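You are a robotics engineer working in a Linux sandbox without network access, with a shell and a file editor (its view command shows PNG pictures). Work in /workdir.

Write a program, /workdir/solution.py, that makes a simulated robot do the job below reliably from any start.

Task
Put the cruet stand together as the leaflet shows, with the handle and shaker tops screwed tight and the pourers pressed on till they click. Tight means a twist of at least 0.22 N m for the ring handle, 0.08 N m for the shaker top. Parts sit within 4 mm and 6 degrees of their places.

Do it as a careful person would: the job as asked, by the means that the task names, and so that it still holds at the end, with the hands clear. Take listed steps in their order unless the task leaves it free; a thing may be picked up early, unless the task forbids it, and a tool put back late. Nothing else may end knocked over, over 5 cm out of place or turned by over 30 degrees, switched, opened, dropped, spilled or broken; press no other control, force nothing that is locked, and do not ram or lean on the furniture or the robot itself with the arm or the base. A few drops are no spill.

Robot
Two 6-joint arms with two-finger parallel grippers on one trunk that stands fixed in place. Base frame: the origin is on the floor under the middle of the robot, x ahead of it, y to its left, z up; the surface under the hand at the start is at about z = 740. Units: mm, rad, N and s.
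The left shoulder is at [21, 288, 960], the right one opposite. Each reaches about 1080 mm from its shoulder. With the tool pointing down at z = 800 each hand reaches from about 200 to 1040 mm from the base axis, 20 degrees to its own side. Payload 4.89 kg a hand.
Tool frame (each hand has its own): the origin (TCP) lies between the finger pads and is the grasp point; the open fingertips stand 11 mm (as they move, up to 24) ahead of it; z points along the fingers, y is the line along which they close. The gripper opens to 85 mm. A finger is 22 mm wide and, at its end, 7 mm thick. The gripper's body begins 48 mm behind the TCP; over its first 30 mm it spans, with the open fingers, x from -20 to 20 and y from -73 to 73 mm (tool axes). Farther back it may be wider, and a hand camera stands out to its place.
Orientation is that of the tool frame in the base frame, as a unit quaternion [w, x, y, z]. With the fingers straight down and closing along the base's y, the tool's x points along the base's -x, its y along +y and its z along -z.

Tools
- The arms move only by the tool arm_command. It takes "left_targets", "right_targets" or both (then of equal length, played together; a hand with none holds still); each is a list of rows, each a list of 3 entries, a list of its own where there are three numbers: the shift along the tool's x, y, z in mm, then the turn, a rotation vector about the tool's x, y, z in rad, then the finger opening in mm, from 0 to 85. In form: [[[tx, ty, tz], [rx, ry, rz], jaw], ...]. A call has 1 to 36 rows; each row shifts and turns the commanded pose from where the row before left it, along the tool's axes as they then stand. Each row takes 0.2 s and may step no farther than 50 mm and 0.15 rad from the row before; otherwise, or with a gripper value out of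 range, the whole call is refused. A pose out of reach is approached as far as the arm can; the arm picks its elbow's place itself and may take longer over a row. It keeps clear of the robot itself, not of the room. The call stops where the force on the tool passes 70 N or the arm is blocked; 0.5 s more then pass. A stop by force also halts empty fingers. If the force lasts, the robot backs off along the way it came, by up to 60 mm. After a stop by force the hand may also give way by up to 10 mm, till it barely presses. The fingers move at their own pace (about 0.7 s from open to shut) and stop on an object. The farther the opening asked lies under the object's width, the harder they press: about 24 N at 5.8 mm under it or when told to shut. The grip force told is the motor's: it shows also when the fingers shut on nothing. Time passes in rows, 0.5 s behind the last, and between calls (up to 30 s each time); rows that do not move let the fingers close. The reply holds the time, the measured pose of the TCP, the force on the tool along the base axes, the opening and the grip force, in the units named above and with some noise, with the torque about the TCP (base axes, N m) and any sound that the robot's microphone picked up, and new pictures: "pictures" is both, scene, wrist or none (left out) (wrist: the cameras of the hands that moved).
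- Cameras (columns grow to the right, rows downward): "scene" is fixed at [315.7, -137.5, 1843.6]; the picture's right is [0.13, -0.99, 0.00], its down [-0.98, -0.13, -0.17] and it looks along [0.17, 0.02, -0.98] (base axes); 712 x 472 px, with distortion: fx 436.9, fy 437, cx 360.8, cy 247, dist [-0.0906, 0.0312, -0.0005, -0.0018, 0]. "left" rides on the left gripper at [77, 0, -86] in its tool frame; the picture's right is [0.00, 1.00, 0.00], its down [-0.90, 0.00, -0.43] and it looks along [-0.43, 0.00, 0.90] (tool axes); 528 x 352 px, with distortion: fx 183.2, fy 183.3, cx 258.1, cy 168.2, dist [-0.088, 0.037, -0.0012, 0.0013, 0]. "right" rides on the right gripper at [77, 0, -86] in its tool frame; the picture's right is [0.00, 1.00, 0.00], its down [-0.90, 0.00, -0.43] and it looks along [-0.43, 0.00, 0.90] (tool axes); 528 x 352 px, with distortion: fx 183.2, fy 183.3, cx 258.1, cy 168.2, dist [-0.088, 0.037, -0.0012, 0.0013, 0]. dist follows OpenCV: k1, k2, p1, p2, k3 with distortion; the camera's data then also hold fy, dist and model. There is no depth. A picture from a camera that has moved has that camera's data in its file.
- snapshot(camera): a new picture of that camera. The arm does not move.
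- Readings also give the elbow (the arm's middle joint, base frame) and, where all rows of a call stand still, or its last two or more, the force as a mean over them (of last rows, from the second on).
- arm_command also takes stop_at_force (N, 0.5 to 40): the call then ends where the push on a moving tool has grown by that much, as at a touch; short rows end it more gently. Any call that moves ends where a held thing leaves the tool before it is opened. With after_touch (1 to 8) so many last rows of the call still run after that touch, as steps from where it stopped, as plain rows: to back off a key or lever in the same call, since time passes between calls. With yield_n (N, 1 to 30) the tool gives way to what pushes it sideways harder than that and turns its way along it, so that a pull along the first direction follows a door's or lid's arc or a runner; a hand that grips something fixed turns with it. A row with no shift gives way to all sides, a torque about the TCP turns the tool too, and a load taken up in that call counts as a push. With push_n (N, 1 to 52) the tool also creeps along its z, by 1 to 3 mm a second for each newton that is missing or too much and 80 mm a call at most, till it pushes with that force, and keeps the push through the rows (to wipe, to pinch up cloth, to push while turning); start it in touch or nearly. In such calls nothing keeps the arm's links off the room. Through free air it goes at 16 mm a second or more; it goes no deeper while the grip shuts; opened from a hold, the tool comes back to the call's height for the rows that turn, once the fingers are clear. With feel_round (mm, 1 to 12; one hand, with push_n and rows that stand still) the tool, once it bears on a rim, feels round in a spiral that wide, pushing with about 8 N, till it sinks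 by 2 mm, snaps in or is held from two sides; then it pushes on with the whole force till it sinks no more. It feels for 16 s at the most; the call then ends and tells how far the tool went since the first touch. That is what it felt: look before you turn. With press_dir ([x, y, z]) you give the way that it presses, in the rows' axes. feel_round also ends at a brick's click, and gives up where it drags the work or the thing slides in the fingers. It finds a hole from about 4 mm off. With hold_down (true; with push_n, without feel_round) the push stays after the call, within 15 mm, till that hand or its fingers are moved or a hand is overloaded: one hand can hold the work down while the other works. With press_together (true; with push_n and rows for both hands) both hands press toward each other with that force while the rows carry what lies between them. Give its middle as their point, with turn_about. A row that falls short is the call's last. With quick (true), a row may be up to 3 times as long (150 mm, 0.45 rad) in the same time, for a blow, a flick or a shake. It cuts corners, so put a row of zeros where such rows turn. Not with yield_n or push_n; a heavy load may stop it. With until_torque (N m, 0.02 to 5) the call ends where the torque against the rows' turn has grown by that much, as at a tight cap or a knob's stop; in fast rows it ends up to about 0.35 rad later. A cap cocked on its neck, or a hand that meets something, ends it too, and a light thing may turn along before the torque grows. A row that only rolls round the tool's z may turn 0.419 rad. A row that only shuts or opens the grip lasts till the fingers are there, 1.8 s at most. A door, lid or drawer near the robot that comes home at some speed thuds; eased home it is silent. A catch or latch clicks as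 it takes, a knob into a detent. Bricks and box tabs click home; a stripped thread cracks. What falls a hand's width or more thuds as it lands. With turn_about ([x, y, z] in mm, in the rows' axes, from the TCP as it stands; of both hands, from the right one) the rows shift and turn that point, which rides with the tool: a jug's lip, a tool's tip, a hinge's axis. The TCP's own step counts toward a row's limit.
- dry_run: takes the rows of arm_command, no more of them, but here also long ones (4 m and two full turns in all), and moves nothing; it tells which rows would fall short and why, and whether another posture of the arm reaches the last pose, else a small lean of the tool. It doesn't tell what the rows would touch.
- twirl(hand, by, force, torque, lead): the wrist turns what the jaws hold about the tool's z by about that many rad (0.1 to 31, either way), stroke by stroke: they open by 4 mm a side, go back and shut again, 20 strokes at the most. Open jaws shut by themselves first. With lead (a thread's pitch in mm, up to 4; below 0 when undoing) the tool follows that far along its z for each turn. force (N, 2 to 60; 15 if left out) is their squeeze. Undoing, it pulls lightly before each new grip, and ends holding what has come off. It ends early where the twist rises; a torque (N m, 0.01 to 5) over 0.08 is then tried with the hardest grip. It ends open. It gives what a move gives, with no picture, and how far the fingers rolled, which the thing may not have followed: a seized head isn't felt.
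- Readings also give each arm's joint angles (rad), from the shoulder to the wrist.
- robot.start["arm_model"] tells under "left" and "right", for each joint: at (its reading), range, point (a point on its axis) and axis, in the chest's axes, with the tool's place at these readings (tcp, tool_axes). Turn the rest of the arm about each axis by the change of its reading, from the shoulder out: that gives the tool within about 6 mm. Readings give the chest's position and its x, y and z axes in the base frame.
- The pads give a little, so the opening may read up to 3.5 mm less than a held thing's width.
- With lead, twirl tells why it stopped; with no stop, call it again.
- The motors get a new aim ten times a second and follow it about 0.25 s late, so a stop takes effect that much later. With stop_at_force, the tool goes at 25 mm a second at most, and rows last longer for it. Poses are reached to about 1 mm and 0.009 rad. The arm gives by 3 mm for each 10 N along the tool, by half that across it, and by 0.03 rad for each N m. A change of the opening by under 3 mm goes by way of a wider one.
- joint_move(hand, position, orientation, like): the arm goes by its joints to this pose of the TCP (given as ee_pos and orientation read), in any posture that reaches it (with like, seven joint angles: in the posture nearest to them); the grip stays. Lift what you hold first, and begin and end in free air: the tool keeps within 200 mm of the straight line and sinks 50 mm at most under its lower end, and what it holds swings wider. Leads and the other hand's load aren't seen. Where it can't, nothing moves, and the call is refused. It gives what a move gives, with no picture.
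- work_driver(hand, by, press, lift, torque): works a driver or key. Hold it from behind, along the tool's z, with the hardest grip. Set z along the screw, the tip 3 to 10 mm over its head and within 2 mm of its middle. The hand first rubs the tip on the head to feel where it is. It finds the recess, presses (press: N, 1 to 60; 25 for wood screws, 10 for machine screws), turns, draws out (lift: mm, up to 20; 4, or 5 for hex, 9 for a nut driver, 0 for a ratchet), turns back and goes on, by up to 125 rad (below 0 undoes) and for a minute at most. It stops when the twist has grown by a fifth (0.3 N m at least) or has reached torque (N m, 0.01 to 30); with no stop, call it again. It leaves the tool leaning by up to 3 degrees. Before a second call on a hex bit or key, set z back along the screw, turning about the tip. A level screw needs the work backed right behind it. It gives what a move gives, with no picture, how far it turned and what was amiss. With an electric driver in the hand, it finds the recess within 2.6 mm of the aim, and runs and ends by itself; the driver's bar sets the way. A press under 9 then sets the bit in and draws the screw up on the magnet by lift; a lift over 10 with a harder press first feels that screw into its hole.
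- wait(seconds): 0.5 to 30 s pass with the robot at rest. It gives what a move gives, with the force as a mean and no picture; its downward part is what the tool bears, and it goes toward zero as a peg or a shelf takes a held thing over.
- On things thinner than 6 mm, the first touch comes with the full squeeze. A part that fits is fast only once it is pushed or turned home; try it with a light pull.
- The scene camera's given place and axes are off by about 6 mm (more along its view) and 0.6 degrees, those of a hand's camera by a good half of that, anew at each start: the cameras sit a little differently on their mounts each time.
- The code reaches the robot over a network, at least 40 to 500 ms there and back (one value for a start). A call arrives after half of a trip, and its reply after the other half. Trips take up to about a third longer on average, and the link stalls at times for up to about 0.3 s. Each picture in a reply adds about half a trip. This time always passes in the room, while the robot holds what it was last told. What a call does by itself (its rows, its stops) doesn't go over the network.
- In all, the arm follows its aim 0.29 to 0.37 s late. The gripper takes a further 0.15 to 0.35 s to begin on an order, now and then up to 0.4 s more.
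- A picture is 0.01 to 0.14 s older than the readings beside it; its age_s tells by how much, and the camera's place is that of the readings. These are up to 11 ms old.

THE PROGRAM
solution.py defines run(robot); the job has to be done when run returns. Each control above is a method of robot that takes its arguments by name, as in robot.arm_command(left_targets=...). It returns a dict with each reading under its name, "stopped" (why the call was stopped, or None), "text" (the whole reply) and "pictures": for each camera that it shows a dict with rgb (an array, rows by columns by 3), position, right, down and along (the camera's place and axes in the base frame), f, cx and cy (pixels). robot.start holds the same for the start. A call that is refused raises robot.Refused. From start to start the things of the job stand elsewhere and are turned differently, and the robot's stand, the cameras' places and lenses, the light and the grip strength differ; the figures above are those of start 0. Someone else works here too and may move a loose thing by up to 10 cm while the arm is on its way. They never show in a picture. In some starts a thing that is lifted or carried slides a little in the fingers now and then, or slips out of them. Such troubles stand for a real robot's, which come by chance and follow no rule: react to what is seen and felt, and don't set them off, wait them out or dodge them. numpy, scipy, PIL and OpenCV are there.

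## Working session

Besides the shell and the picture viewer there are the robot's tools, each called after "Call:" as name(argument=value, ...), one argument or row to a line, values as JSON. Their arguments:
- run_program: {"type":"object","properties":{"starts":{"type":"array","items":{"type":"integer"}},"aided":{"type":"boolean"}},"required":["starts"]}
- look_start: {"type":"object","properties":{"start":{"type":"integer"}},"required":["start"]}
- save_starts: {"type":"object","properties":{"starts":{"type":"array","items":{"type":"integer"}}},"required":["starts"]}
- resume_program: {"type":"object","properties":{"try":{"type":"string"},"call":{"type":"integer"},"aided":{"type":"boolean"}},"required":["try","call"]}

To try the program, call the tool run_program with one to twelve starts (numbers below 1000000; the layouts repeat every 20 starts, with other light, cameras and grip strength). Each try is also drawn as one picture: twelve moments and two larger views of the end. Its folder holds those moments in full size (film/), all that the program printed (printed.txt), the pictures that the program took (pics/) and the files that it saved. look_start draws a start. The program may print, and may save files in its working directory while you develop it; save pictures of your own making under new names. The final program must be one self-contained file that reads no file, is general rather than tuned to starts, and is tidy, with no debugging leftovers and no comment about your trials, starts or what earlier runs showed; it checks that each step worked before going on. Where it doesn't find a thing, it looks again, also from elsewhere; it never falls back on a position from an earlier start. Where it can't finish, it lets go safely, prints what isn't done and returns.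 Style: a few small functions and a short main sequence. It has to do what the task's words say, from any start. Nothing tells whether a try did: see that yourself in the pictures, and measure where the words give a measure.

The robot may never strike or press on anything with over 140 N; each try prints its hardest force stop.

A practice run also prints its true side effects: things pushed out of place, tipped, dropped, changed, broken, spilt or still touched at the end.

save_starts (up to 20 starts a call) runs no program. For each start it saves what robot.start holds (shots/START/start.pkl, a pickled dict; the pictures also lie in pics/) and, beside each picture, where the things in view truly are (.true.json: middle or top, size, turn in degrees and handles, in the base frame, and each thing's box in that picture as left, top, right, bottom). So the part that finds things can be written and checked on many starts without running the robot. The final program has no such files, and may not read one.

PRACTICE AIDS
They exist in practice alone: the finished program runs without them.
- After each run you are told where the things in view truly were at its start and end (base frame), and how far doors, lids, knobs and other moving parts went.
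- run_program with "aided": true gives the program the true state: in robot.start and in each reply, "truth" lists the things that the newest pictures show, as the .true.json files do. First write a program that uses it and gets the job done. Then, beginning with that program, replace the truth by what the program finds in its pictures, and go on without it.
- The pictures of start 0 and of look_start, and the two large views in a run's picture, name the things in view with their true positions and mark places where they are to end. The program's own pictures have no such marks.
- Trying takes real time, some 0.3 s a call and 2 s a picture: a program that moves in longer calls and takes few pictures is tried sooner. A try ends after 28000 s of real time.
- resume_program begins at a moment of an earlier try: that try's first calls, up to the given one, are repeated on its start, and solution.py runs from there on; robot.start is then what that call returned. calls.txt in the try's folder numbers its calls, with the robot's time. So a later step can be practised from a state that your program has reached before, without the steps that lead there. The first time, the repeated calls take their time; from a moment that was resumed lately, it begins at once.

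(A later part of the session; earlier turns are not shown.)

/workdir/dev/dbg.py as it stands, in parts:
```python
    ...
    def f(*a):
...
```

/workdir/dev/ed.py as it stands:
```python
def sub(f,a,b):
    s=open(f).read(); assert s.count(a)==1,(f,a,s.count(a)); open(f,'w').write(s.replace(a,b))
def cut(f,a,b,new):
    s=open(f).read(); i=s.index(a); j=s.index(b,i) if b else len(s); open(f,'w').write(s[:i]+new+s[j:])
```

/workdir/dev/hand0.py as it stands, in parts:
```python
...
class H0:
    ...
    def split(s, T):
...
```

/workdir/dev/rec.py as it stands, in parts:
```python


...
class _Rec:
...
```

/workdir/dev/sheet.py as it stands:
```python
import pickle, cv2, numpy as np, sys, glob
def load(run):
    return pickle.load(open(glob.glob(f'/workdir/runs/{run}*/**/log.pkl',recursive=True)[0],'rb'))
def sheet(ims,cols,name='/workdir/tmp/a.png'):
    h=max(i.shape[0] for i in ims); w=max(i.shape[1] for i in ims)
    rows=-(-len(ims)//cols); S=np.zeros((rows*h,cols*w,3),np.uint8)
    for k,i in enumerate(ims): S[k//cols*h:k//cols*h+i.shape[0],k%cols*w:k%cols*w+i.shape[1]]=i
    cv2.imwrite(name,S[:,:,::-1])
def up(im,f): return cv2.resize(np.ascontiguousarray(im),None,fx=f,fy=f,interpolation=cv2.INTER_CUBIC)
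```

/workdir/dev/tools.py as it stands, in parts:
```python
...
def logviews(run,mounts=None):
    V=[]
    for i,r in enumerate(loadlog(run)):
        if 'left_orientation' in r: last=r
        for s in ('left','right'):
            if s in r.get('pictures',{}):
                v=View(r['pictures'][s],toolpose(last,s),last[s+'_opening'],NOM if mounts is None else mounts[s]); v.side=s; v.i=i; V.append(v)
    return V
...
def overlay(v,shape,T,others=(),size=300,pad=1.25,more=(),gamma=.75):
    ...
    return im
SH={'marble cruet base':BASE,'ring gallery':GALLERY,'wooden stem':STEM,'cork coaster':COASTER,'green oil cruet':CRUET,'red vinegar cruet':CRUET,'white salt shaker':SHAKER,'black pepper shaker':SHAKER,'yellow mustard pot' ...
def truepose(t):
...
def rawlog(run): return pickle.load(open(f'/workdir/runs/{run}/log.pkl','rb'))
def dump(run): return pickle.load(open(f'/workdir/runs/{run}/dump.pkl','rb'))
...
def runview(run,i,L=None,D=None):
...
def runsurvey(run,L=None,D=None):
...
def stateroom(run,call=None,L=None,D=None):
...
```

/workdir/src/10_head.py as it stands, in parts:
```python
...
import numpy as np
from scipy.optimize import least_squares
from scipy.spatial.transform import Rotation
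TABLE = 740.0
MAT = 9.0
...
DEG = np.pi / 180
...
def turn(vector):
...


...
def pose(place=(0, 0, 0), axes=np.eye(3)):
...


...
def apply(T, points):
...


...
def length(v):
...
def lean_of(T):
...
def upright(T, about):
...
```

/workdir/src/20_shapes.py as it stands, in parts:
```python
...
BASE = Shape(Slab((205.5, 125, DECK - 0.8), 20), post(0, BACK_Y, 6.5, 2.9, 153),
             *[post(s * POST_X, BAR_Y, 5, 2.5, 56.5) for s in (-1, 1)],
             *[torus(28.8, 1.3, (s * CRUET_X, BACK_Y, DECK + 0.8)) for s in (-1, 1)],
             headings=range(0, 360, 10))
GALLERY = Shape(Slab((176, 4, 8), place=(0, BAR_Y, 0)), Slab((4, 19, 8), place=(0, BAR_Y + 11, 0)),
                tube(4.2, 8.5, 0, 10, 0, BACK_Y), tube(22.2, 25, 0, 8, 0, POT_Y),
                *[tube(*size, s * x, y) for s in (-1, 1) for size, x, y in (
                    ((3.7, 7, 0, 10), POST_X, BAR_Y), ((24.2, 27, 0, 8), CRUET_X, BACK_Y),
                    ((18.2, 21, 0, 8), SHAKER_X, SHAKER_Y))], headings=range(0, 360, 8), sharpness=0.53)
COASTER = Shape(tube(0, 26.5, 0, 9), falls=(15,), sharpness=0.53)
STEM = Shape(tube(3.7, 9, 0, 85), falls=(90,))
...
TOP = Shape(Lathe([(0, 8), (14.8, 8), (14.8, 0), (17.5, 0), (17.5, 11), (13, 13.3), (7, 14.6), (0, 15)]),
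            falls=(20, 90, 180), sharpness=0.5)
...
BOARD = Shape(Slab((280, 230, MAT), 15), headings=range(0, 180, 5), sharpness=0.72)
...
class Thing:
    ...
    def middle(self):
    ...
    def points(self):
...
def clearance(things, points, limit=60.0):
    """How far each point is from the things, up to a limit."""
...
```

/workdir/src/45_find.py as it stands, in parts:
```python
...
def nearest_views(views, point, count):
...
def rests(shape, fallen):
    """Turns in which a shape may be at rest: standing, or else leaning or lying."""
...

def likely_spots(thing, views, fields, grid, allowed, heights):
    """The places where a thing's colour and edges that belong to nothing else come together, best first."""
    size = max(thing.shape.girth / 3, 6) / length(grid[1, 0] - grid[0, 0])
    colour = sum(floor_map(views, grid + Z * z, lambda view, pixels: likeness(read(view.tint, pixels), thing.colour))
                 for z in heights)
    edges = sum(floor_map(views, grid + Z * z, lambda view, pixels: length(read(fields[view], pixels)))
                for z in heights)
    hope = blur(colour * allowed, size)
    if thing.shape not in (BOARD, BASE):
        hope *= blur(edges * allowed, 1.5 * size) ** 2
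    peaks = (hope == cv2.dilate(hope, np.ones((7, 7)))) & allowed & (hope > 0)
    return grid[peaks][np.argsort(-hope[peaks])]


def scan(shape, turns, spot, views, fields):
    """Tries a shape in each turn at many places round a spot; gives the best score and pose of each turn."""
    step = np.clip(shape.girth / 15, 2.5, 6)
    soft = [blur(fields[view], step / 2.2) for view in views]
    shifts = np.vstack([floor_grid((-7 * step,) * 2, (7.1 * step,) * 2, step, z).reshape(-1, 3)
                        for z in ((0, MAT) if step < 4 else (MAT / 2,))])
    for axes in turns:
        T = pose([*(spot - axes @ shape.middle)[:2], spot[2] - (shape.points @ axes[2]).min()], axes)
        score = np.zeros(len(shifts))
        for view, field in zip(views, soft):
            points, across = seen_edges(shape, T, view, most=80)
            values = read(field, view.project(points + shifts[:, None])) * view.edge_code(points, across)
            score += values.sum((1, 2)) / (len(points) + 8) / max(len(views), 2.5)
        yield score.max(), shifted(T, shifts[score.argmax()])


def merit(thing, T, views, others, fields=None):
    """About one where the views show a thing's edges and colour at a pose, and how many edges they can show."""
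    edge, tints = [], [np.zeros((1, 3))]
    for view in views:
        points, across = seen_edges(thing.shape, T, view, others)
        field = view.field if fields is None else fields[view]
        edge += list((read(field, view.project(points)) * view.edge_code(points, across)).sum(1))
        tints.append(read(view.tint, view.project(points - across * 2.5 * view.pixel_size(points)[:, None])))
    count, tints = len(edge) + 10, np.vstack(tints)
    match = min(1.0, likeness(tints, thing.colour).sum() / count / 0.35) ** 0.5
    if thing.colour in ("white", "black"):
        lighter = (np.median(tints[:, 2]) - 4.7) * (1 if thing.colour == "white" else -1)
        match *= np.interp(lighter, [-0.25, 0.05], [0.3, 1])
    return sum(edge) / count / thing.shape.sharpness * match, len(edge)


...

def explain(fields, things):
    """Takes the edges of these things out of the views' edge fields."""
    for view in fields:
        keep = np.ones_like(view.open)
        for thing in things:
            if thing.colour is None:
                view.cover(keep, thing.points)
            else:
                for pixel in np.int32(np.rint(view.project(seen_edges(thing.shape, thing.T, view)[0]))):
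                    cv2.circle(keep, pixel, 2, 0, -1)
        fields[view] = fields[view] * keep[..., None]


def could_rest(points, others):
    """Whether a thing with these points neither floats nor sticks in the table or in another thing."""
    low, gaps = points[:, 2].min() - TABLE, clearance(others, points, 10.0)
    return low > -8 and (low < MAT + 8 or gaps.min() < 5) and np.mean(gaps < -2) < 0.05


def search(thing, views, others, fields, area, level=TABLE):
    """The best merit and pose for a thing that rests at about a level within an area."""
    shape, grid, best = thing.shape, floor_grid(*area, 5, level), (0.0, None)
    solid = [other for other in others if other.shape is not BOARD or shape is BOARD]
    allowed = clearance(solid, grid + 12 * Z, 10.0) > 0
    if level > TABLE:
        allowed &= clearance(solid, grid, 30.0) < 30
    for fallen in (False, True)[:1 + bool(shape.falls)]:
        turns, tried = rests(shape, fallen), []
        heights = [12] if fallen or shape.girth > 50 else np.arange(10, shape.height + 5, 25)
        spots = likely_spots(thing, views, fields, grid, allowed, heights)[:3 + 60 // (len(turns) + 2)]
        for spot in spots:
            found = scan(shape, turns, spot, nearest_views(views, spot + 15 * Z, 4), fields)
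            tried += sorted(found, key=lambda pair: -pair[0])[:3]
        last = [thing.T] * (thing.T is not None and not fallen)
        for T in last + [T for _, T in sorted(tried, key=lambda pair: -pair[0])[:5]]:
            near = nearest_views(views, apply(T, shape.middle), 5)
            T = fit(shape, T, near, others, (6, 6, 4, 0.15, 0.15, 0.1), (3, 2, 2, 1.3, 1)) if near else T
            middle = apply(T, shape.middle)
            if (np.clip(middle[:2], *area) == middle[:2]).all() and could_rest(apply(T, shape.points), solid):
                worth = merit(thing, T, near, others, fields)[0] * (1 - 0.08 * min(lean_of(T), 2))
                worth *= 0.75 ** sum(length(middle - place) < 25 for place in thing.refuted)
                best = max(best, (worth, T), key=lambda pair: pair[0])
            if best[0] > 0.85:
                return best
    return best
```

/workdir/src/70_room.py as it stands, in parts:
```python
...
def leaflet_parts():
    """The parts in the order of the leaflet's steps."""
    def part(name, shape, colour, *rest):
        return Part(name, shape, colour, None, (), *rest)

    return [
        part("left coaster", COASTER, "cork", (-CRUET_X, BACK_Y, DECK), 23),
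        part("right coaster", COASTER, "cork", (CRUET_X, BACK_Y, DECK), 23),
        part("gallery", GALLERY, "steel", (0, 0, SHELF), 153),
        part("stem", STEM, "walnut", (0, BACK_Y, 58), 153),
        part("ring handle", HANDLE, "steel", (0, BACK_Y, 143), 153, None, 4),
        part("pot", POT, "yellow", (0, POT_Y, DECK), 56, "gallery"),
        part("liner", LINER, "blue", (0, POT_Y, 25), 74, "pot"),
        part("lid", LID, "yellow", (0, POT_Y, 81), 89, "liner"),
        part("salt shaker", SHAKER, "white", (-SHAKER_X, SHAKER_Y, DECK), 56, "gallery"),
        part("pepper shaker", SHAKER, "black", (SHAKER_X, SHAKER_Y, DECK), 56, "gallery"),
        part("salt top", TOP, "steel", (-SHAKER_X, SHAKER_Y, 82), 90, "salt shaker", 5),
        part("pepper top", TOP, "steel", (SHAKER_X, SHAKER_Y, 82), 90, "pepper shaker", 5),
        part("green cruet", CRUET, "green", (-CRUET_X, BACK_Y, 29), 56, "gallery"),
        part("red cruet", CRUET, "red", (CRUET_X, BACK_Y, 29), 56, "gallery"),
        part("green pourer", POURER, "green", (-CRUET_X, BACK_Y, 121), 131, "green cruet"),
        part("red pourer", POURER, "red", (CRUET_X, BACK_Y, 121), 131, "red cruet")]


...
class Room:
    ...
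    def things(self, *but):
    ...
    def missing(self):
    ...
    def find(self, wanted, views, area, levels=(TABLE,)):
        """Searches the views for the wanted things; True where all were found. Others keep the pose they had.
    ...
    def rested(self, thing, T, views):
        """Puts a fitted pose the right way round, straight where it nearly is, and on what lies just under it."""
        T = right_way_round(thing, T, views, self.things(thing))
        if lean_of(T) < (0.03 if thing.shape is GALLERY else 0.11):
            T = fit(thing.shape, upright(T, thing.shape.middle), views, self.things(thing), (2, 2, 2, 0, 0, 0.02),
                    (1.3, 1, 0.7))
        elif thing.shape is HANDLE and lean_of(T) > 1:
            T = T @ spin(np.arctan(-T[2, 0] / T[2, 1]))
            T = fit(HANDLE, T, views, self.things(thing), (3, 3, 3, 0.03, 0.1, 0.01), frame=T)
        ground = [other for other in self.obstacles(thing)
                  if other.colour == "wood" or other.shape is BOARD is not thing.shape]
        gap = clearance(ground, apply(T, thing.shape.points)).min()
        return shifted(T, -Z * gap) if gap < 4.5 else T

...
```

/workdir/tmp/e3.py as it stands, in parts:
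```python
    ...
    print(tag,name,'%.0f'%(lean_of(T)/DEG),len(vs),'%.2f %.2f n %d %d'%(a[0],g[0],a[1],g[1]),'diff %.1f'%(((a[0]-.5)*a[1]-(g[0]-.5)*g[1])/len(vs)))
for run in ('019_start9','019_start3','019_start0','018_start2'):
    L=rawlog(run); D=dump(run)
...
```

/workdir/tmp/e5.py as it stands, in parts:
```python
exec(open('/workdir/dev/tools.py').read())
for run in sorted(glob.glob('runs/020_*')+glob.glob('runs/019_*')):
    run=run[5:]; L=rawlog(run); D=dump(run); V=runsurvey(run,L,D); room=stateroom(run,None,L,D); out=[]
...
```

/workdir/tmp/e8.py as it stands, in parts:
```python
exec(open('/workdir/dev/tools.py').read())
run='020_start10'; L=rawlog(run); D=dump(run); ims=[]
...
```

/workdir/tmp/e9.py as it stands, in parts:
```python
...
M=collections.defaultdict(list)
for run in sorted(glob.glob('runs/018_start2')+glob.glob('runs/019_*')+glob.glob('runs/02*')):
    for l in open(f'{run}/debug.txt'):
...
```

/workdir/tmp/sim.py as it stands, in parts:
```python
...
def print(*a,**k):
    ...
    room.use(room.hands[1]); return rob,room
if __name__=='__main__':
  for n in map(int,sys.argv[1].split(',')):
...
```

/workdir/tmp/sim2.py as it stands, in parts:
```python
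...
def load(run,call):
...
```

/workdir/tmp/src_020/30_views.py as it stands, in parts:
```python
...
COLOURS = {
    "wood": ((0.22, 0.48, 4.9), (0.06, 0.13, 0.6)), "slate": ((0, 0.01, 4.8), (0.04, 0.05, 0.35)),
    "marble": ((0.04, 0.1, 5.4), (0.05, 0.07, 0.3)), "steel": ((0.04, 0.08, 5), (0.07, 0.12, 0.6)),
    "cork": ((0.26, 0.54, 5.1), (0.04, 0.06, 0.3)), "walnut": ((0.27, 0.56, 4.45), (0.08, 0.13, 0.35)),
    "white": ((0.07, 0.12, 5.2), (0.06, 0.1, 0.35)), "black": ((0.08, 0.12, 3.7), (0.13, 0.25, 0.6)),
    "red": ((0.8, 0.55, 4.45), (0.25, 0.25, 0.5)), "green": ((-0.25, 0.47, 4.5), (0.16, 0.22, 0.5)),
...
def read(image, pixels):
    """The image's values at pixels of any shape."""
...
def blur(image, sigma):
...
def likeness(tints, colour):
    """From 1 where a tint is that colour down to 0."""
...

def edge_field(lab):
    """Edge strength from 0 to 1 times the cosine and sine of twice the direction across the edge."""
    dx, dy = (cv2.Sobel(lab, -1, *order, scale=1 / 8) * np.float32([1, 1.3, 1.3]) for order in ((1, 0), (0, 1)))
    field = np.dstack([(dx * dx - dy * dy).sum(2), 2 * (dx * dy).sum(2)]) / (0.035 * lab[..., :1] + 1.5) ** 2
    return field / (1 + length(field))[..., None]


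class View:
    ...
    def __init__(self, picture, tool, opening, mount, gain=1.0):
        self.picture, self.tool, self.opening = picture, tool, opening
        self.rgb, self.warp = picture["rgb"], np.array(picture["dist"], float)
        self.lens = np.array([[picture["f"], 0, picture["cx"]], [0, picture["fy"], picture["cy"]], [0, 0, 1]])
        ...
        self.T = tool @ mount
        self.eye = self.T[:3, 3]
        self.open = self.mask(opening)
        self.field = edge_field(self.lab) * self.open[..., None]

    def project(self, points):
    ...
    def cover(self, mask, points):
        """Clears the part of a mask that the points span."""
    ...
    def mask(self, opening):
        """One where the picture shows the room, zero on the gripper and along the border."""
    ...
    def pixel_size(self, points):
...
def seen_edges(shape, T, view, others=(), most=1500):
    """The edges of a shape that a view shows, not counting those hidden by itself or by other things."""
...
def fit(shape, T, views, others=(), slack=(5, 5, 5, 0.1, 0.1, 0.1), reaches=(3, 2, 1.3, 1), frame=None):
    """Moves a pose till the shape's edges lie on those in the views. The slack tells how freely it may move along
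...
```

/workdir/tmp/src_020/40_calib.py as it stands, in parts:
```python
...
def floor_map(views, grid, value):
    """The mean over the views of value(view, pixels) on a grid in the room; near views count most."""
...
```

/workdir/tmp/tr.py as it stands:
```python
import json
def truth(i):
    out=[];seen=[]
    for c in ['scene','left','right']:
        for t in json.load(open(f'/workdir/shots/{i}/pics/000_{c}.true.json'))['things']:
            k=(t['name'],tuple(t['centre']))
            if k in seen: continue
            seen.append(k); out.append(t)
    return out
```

View /workdir/tmp/a.png

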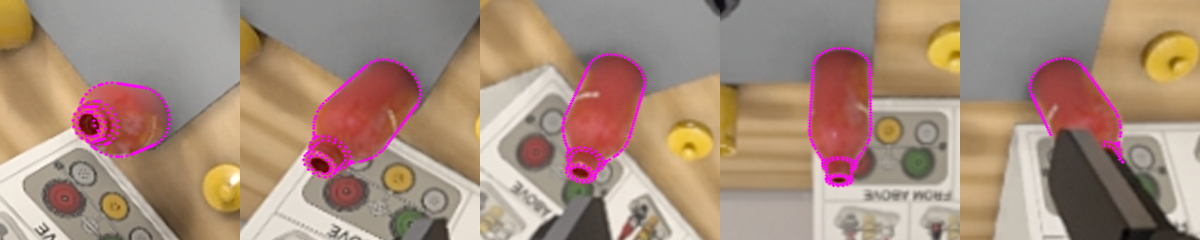

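```bash
cd /workdir; cat > tmp/ed1.py <<'E'
exec(open('dev/ed.py').read())
cut('src/45_find.py','def likely_spots','def scan','''def likely_spots(thing, views, fields, grid, allowed, heights):
    """The places where a thing's colour and edges that belong to nothing else come together, best first."""
    def mean(value):
        return allowed * sum(floor_map(views, grid + Z * z, value) for z in heights)

    size = max(thing.shape.girth / 3, 6) / length(grid[1, 0] - grid[0, 0])
    hope = blur(mean(lambda view, pixels: likeness(read(view.tint, pixels), thing.colour)), size)
    if thing.shape not in (BOARD, BASE):
        edges = mean(lambda view, pixels: length(read(fields[view], pixels)) * (0.2 + 0.8 * read(view.plain, pixels)))
        hope *= blur(edges, 1.5 * size) ** 2
    peaks = (hope == cv2.dilate(hope, np.ones((7, 7)))) & allowed & (hope > 0)
    return grid[peaks][np.argsort(-hope[peaks])]


''')
cut('src/45_find.py','def explain','def could_rest','''def explain(fields, things):
    """Takes the edges of these things out of the views' edge fields, and notes where the leaflet's print is."""
    for view in fields:
        keep = np.ones_like(view.open)
        for thing in things:
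            if thing.colour is None:
                view.cover(view.plain, thing.points)
            else:
                for pixel in np.int32(np.rint(view.project(seen_edges(thing.shape, thing.T, view)[0]))):
                    cv2.circle(keep, pixel, 2, 0, -1)
        fields[view] = fields[view] * keep[..., None]


''')
sub('src/30_views.py','''        self.open = self.mask(opening)
''','''        self.open = self.mask(opening)
        self.plain = np.ones_like(self.open)
''')
E
python3 tmp/ed1.py; cat > tmp/r2.py <<'E'
exec(open('/workdir/dev/tools.py').read())
KIND={'base':'marble cruet base','gallery':'ring gallery','stem':'wooden stem','coaster':'cork coaster','green cruet':'green oil cruet','red cruet':'red vinegar cruet','salt shaker':'white salt shaker','pepper shaker':'black pepper shaker','pot':'yellow mustard pot','liner':'blue pot liner','lid':'yellow pot lid','top':'shaker top'}
def kind(n): return KIND.get(n) or KIND.get(n.split()[-1]) or n
_s=search; W={}
def search(thing,*a):
    r=_s(thing,*a); W[thing.name]=r[0]; return r
def judge(room,L,n):
    tr={}
    for x in L[:n+1]:
        for t in x[2].get('truth') or []: tr[t['name'],tuple(t['centre'])]=t
    out=[]
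    for t in (room.base,*room.parts.values()):
        if t.T is None: out.append(f'MISSING {t.name} {W.get(t.name,0):.2f}'); continue
        c=[u for u in tr.values() if u['name']==kind(t.name)]
        if not c: out.append(f'no truth {t.name}'); continue
        u=min(c,key=lambda u:length(t.middle-u['centre'])); e=length(t.middle-u['centre']); dl=lean_of(t.T)/DEG-u['tilt']
        if e>4.5 or abs(dl)>7 and not (t.shape in (STEM,COASTER) and abs(180-lean_of(t.T)/DEG-u['tilt'])<7): out.append(f'BAD {t.name} {t.middle.round()} lean {lean_of(t.T)/DEG:.0f} true {u["centre"]} {u["tilt"]} w {W.get(t.name,0):.2f}')
        elif W.get(t.name,1)<.72: out.append(f'{t.name} {W[t.name]:.2f}')
    out+=[f'board {t.T is not None}' for t in room.boards if t.T is None]
    return out
if __name__=='__main__':
  for run in sys.argv[1].split(','):
    t0=time.time(); L=rawlog(run); D=dump(run); V=runsurvey(run,L,D)[:18]; room=stateroom(run,None,L,D)
    for t in (room.base,*room.boards,*room.parts.values()): t.T=None
    room.find(room.missing(),V,room.area)
    print(run,'%.0f s'%(time.time()-t0),judge(room,L,41),flush=True)
    pickle.dump([t.T for t in (room.base,*room.boards,*room.parts.values())],open(f'tmp/T_{run}.pkl','wb'))
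E
tmp/par.sh tmp/r2.py 020_start1,020_start8,020_start4 020_start10,020_start18,020_start9
```

```text
020_start1 74 s []
020_start8 74 s ['BAD salt top [ 641. -464.  747.] lean 0 true [515.0, -353.0, 752.0] 18 w 1.46']
020_start4 87 s ['BAD gallery [532. 316. 759.] lean 3 true [532.0, 315.0, 754.0] 0 w 0.93', 'BAD salt top [485.  -4. 747.] lean 0 true [360.0, -127.0, 747.0] 0 w 1.55', 'BAD red cruet [ 850. -320.  766.] lean 86 true [879.0, -318.0, 763.0] 90 w 0.55']
020_start10 70 s []
020_start18 71 s ['BAD salt top [ 612. -141.  753.] lean 12 true [764.0, -127.0, 756.0] 0 w 1.07']
020_start9 91 s ['BAD liner [ 438. -221.  772.] lean 0 true [426.0, -159.0, 756.0] 90 w 0.92', 'BAD pepper shaker [ 430. -160.  758.] lean 93 true [438.0, -221.0, 775.0] 0 w 0.56', 'BAD pepper top [ 886. -274.  747.] lean 0 true [554.0, -424.0, 747.0] 0 w 0.94']
```

```bash
cd /workdir; cat > tmp/e13.py <<'E'
__name__='x'
exec(open('/workdir/tmp/r2.py').read())
import collections
S=collections.defaultdict(list); LK=collections.defaultdict(list)
def add(p,T,vs,others):
    tints=[]
    for v in vs:
        pts,a=seen_edges(p.shape,T,v,others); tints+=list(read(v.tint,v.project(pts-a*2.5*v.pixel_size(pts)[:,None])))
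    if len(tints)>40: key=(p.colour,p.name.split()[-1]); S[key].append(np.median(tints,0)); LK[key].append([likeness(np.array(tints),c).mean() for c in COLOURS])
for run in sorted(glob.glob('runs/019_*')+glob.glob('runs/020_*')+['runs/018_start2']):
    run=run[5:]; L=rawlog(run); D=dump(run); V=runsurvey(run,L,D); room=stateroom(run,None,L,D); bad=' '.join(b for b in judge(room,L,41) if 'BAD' in b)
    for p in (*room.parts.values(),room.base,*room.boards):
        if p.T is not None and p.name not in bad: add(p,p.T,nearest_views(V,p.middle,5),room.things(p))
    for n,name,T in D['fits']:
        if name in room.parts and name not in bad and n<500 and not (name=='red cruet' and run=='019_start9'):
            add(room.parts[name],T,[runview(run,k,L,D) for k in range(n-6,n+1) if L[k][2]['pictures']][-2:],())
print(' '*75,' '.join('%-5.5s'%c for c in COLOURS))
for k in sorted(S):
    a=np.array(S[k]); l=np.array(LK[k]); own=list(COLOURS).index(k[0]); r=l.max(0); r[own]=l[:,own].min()
    print('%-16s %2d'%(' '.join(k),len(a)),' '.join('[%5.2f %5.2f]'%(x,y) for x,y in zip(a.min(0),a.max(0))),'  own min/other max',' '.join(('%.2f*' if i==own else '%.2f ')%x for i,x in enumerate(r)))
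E
python3 tmp/e13.py & cat > tmp/e14.py <<'E'
exec(open('/workdir/dev/tools.py').read())
ims=[]
for run in ('020_start4','020_start9'):
    L=rawlog(run); D=dump(run); room=stateroom(run,None,L,D); p=room.parts['gallery']
    n,_,T=[f for f in D['fits'] if f[1]=='gallery'][0]; vs=[runview(run,k,L,D) for k in range(n-6,n+1) if L[k][2]['pictures']][-2:]
    G=fit(GALLERY,T,vs,room.things(p),(4,4,3,.1,.1,.05)); U=fit(GALLERY,upright(G,GALLERY.middle),vs,room.things(p),(2,2,2,0,0,.02))
    for A in (p.T,T,G,U): print(run,apply(A,GALLERY.middle),A[:3,2],round(merit(p,A,vs,())[0],3),[round(clearance([b],apply(A,GALLERY.points)).min(),1) for b in room.boards],apply(A,GALLERY.points)[:,2].min())
    print([b.T[2,3] for b in room.boards],[t for t in vs[0].truth if 'gallery' in t['name']])
    ims+=[overlay(v,GALLERY,T,size=450,pad=.95) for v in vs]
sheet(ims,2)
E
python3 tmp/e14.py > tmp/o1.txt; wait; cat tmp/o1.txt
```

```text
                                                                            wood  slate marbl steel cork  walnu white black red   green yello blue 
black shaker     14 [ 0.00  0.18] [-0.00  0.31] [ 3.94  4.41]   own min/other max 0.37  0.29  0.10  0.43  0.07  0.27  0.17  0.43* 0.07  0.09  0.13  0.49 
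blue liner       21 [-0.10  0.14] [-0.47 -0.06] [ 4.23  4.67]   own min/other max 0.18  0.07  0.03  0.13  0.02  0.07  0.10  0.35  0.04  0.03  0.07  0.34*
cork coaster     46 [ 0.22  0.29] [ 0.46  0.56] [ 4.26  5.15]   own min/other max 0.94  0.29  0.02  0.29  0.14* 0.96  0.05  0.27  0.22  0.07  0.37  0.25 
green cruet      11 [-0.24 -0.06] [ 0.35  0.59] [ 4.37  4.55]   own min/other max 0.05  0.03  0.10  0.14  0.01  0.04  0.09  0.11  0.03  0.46* 0.07  0.11 
green pourer     10 [-0.29 -0.13] [ 0.30  0.49] [ 4.55  4.78]   own min/other max 0.26  0.16  0.04  0.18  0.03  0.13  0.09  0.13  0.05  0.55* 0.10  0.14 
marble base      10 [ 0.03  0.05] [ 0.07  0.12] [ 5.13  5.36]   own min/other max 0.05  0.26  0.68* 0.93  0.00  0.02  0.88  0.16  0.03  0.08  0.05  0.18 
red cruet         9 [ 0.71  0.80] [ 0.49  0.60] [ 4.31  4.58]   own min/other max 0.02  0.01  0.01  0.02  0.01  0.03  0.02  0.02  0.66* 0.01  0.04  0.03 
red pourer       10 [ 0.60  0.73] [ 0.34  0.52] [ 4.58  4.72]   own min/other max 0.19  0.10  0.04  0.20  0.02  0.10  0.11  0.11  0.46* 0.02  0.08  0.12 
slate board      20 [-0.01  0.02] [-0.01  0.06] [ 4.73  4.98]   own min/other max 0.04  0.66* 0.28  0.96  0.01  0.02  0.44  0.35  0.10  0.10  0.05  0.39 
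steel gallery    23 [ 0.01  0.12] [ 0.02  0.21] [ 4.52  4.95]   own min/other max 0.29  0.61  0.35  0.43* 0.10  0.19  0.49  0.55  0.07  0.10  0.12  0.41 
steel handle     18 [ 0.08  0.17] [ 0.15  0.32] [ 4.64  4.90]   own min/other max 0.52  0.15  0.24  0.31* 0.11  0.27  0.46  0.38  0.08  0.12  0.17  0.26 
steel top        16 [ 0.01  0.06] [ 0.02  0.10] [ 4.59  5.26]   own min/other max 0.16  0.52  0.55  0.70* 0.01  0.10  0.73  0.46  0.04  0.09  0.07  0.34 
walnut stem      20 [ 0.24  0.28] [ 0.46  0.58] [ 4.35  4.66]   own min/other max 0.82  0.00  0.01  0.02  0.46  0.62* 0.02  0.17  0.19  0.05  0.34  0.09 
white shaker     15 [ 0.02  0.07] [ 0.06  0.15] [ 4.66  5.46]   own min/other max 0.16  0.20  0.82  0.89  0.02  0.05  0.39* 0.44  0.05  0.10  0.09  0.32 
yellow lid       18 [ 0.17  0.27] [ 0.85  1.20] [ 4.51  5.23]   own min/other max 0.11  0.01  0.07  0.08  0.02  0.10  0.06  0.03  0.06  0.05  0.56* 0.03 
yellow pot       16 [ 0.22  0.34] [ 0.73  1.36] [ 4.41  4.87]   own min/other max 0.29  0.03  0.15  0.15  0.05  0.30  0.13  0.08  0.09  0.04  0.39* 0.06 
020_start4 [531.9  315.89 758.27] [ 0.04 -0.02  1.  ] 0.99 [np.float64(60.0), np.float64(0.0)] 749.0
020_start4 [532.1  315.11 757.64] [ 0.02 -0.04  1.  ] 1.068 [np.float64(60.0), np.float64(0.0)] 749.0
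020_start4 [532.1  315.12 755.26] [ 0.02 -0.04  1.  ] 1.122 [np.float64(60.0), np.float64(-2.3)] 746.7136241058521
020_start4 [531.98 315.11 754.67] [ 0. -0.  1.] 1.1 [np.float64(60.0), np.float64(0.7)] 749.6707914960707
[np.float64(740.0), np.float64(740.0)] [{'name': 'ring gallery', 'centre': [532.0, 315.0, 754.0], 'size': [202.0, 107.0, 10.0], 'yaw': 165.0, 'tilt': 0, 'foot_top_z': [749.0, 759.0]}]
020_start9 [534.66 400.55 754.  ] [0. 0. 1.] 1.133 [np.float64(60.0), np.float64(0.0)] 749.0
020_start9 [534.25 401.44 754.  ] [-0.  0.  1.] 1.23 [np.float64(60.0), np.float64(0.0)] 749.0
020_start9 [534.27 401.53 755.04] [ 0.01 -0.01  1.  ] 1.257 [np.float64(60.0), np.float64(0.6)] 749.6226511174963
020_start9 [534.25 401.53 755.06] [-0.  0.  1.] 1.255 [np.float64(60.0), np.float64(1.1)] 750.0576976547756
[np.float64(740.0), np.float64(740.0)] [{'name': 'ring gallery', 'centre': [534.0, 401.0, 754.0], 'size': [202.0, 107.0, 10.0], 'yaw': 35.0, 'tilt': 0, 'foot_top_z': [749.0, 759.0]}]
```

```bash
cd /workdir; python3 - <<'E'
s=open('tmp/e13.py').read()
s=s.replace("if len(tints)>40: key=(p.colour,p.name.split()[-1]);","if len(tints)>40: key=(p.colour,p.name.split()[-1]); RAW[key].append(np.array(tints));").replace("LK=collections","RAW=collections.defaultdict(list); LK=collections")
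s=s[:s.index("print(' '*75")]+"pickle.dump(dict(RAW),open('tmp/tints.pkl','wb'))\n"
open('tmp/e15.py','w').write(s)
E
python3 tmp/e15.py; python3 - <<'E'
exec(open('/workdir/dev/tools.py').read())
R=pickle.load(open('tmp/tints.pkl','rb'))
for k in (('blue','liner'),('black','shaker'),('white','shaker')):
    a=np.array([np.percentile(t[:,1],[5,10,20,30]) for t in R[k]]); print(k,a.min(0),a.max(0))
b=np.vstack(R['blue','liner']); b=b[b[:,1]<-.3]; print(b.mean(0),b.std(0))
for m,s in (((.02,-.6,4.4),(.2,.25,.6)),((.0,-.65,4.4),(.25,.27,.7)),((.0,-.55,4.4),(.25,.22,.7)),((.0,-.6,4.4),(.25,.3,.7))):
    COLOURS['blue']=(m,s); print(m,s,{k[1][:4]+k[0][0]:round(float((min if k[0]=='blue' else max)(likeness(t,'blue').mean() for t in R[k])),2) for k in R if k[1] in('liner','shaker','pot','top','cruet')},np.sort([likeness(t,'blue').mean() for t in R['blue','liner']])[:8])
E
```

```text
('blue', 'liner') [-1.34 -1.24 -1.01 -0.81] [-0.65 -0.53 -0.44 -0.34]
('black', 'shaker') [-0.12 -0.06 -0.04 -0.02] [0.01 0.03 0.07 0.15]
('white', 'shaker') [-1.11 -0.37  0.04  0.04] [0.1  0.1  0.11 0.12]
[-0.18 -0.69  4.26] [0.16 0.27 0.48]
(0.02, -0.6, 4.4) (0.2, 0.25, 0.6) {'poty': 0.01, 'lineb': 0.19, 'shakw': 0.08, 'shakb': 0.11, 'tops': 0.08, 'crueg': 0.02, 'cruer': 0.01} [0.19 0.21 0.26 0.26 0.26 0.34 0.35 0.38]
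(0.0, -0.65, 4.4) (0.25, 0.27, 0.7) {'poty': 0.01, 'lineb': 0.22, 'shakw': 0.09, 'shakb': 0.11, 'tops': 0.09, 'crueg': 0.03, 'cruer': 0.01} [0.22 0.24 0.31 0.31 0.31 0.37 0.39 0.43]
(0.0, -0.55, 4.4) (0.25, 0.22, 0.7) {'poty': 0.01, 'lineb': 0.2, 'shakw': 0.08, 'shakb': 0.1, 'tops': 0.08, 'crueg': 0.02, 'cruer': 0.01} [0.2  0.22 0.27 0.28 0.28 0.36 0.37 0.41]
(0.0, -0.6, 4.4) (0.25, 0.3, 0.7) {'poty': 0.02, 'lineb': 0.27, 'shakw': 0.13, 'shakb': 0.19, 'tops': 0.15, 'crueg': 0.05, 'cruer': 0.02} [0.27 0.29 0.34 0.36 0.36 0.44 0.45 0.49]
```

```bash
cd /workdir; cat > tmp/ed1.py <<'E'
exec(open('dev/ed.py').read())
sub('src/45_find.py','''    match = min(1.0, likeness(tints, thing.colour).sum() / count / 0.35) ** 0.5
    if thing.colour in ("white", "black"):
        lighter = (np.median(tints[:, 2]) - 4.7) * (1 if thing.colour == "white" else -1)
        match *= np.interp(lighter, [-0.25, 0.05], [0.3, 1])
''','''    match = min(1.0, likeness(tints, thing.colour).sum() / count / 0.35) ** 0.5 * telltale(tints, thing.colour)
''')
sub('src/30_views.py','''def edge_field''','''def telltale(tints, colour):
    """Below one where tints speak against white, black or blue, which glossy sides make much alike."""
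    light, blue = np.median(tints[:, 2]) - 4.6, -0.2 - np.percentile(tints[:, 1], 30)
    return np.interp({"white": light, "black": min(-light, -blue), "blue": blue}.get(colour, 0), [-0.15, 0], [0.3, 1])


def edge_field''')
sub('src/45_find.py','def likely_spots(thing, views, fields, grid, allowed, heights):','def likely_spots(thing, views, fields, grid, allowed, heights, radius):')
sub('src/45_find.py','max(thing.shape.girth / 3, 6)','max(radius / 3, 6)')
sub('src/45_find.py','def scan(shape, turns, spot, views, fields):','def scan(shape, turns, spot, views, fields, radius):')
sub('src/45_find.py','np.clip(shape.girth / 15, 2.5, 6)','np.clip(radius / 14.5, 2.5, 6)')
sub('src/45_find.py','''        turns, tried = rests(shape, fallen), []
''','''        turns, tried, radius = rests(shape, fallen), [], shape.reach if fallen else shape.girth
''')
sub('src/45_find.py','allowed, heights)[:3','allowed, heights, radius)[:3')
sub('src/45_find.py','15 * Z, 4), fields)','15 * Z, 4), fields, radius)')
sub('src/45_find.py','''def could_rest''','''def laid_flat(shape, T, boards):
    """The pose in which a flat thing lies, with its middle as low as the table and the boards let it."""
    T = upright(T, shape.middle)
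    middle, feet = apply(T, shape.middle), apply(T, shape.points[shape.points[:, 2] < 0.1]) * (X + Y)
    ground = TABLE + MAT * (clearance(boards, feet + Z * (TABLE + MAT / 2)) < 0)
    slope_x, slope_y, z = linprog(Z, -(feet - middle * (X + Y) + Z), -ground, bounds=(None, None)).x
    return pose([*middle[:2], z + shape.middle[2]], turn([slope_y, -slope_x, 0]) @ T[:3, :3]) @ pose(-shape.middle)


def could_rest''')
sub('src/10_head.py','import least_squares','import least_squares, linprog')
sub('src/70_room.py','''        if lean_of(T) < (0.03 if thing.shape is GALLERY else 0.11):
''','''        if thing.shape is GALLERY:
            flat = laid_flat(GALLERY, T, [board for board in self.boards if board.T is not None])
            return flat if length(apply(flat, GALLERY.points) - apply(T, GALLERY.points)).mean() < 3.5 else T
        if lean_of(T) < 0.11:
''')
sub('tmp/r2.py','''        if e>4.5 or''','''        if t.shape is TOP and min(length(room.parts[n].middle-u['centre']) for n in ('salt top','pepper top') if room.parts[n].T is not None)<min(e,4.5) and W.get(t.name,1)>.85: continue
        if t.shape is GALLERY and (u['tilt'] or lean_of(t.T)>.01): out.append(f'gallery lean {lean_of(t.T)/DEG:.1f}/{u["tilt"]} dz {t.middle[2]-u["centre"][2]:.1f}')
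        if e>4.5 or''')
E
python3 tmp/ed1.py; awk 'length>120{print FILENAME": "FNR}' src/*.py; tmp/par.sh tmp/r2.py 020_start4,019_start3,018_start2 020_start18,020_start9,019_start0
```

```text
020_start4 71 s []
019_start3 70 s ['gallery lean 4.8/5 dz 0.1']
018_start2 71 s ['gallery lean 5.5/6 dz -0.0']
020_start18 66 s ['gallery lean 4.5/5 dz -0.4']
020_start9 76 s []
019_start0 83 s ['MISSING pepper shaker 0.43']
```

```bash
cd /workdir && ls && wc -l src/*.py && cat mk.sh && ls runs | tail -20 && ls tmp | head -100
```

```text
__pycache__
dev
mk.sh
pics
runs
shots
solution.py
src
start0
tmp
   92 src/10_head.py
  229 src/20_shapes.py
   57 src/25_arm.py
  163 src/30_views.py
  110 src/40_calib.py
  145 src/45_find.py
  164 src/50_plan.py
  117 src/60_hand.py
  323 src/70_room.py
  387 src/80_job.py
 1787 total
#!/bin/bash
# mk.sh file...: solution.py from the sources plus dev files
cat src/*.py "$@" dev/rec.py > solution.py; python3 -m py_compile solution.py
010_start0
011_start0
012_start0
013_start0
014_start0
015_start0
016_start0
017_start0
018_start0
018_start14
018_start2
019_start0
019_start3
019_start9
020_start1
020_start10
020_start18
020_start4
020_start8
020_start9
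T_018_start2.pkl
T_019_start0.pkl
T_019_start3.pkl
T_020_start1.pkl
T_020_start10.pkl
T_020_start18.pkl
T_020_start4.pkl
T_020_start8.pkl
T_020_start9.pkl
a.png
b.png
c1.py
c2.py
cal.pkl
d1.py
d10.py
d11.py
d12.py
d2.py
d3.py
d4.py
d5.py
d6.py
d7.py
d8.py
d9.py
e1.py
e10.py
e11.py
e12.py
e13.py
e14.py
e15.py
e2.py
e3.py
e4.py
e5.py
e6.py
e7.py
e8.py
e9.py
ed1.py
f1.py
g0.png
g1.png
g2.png
g3.png
g4.png
held.pkl
k.py
k2.py
m1.py
o0.txt
o1.py
o1.txt
o2.txt
oa.txt
ob.txt
par.sh
r1.py
r2.py
room0.pkl
room14.pkl
room18.pkl
room2.pkl
room3.pkl
room9.pkl
sim.py
sim2.py
src_020
t1.py
t2.py
t3.py
t4.py
tints.pkl
tr.py
tr.sh
v1.py
```

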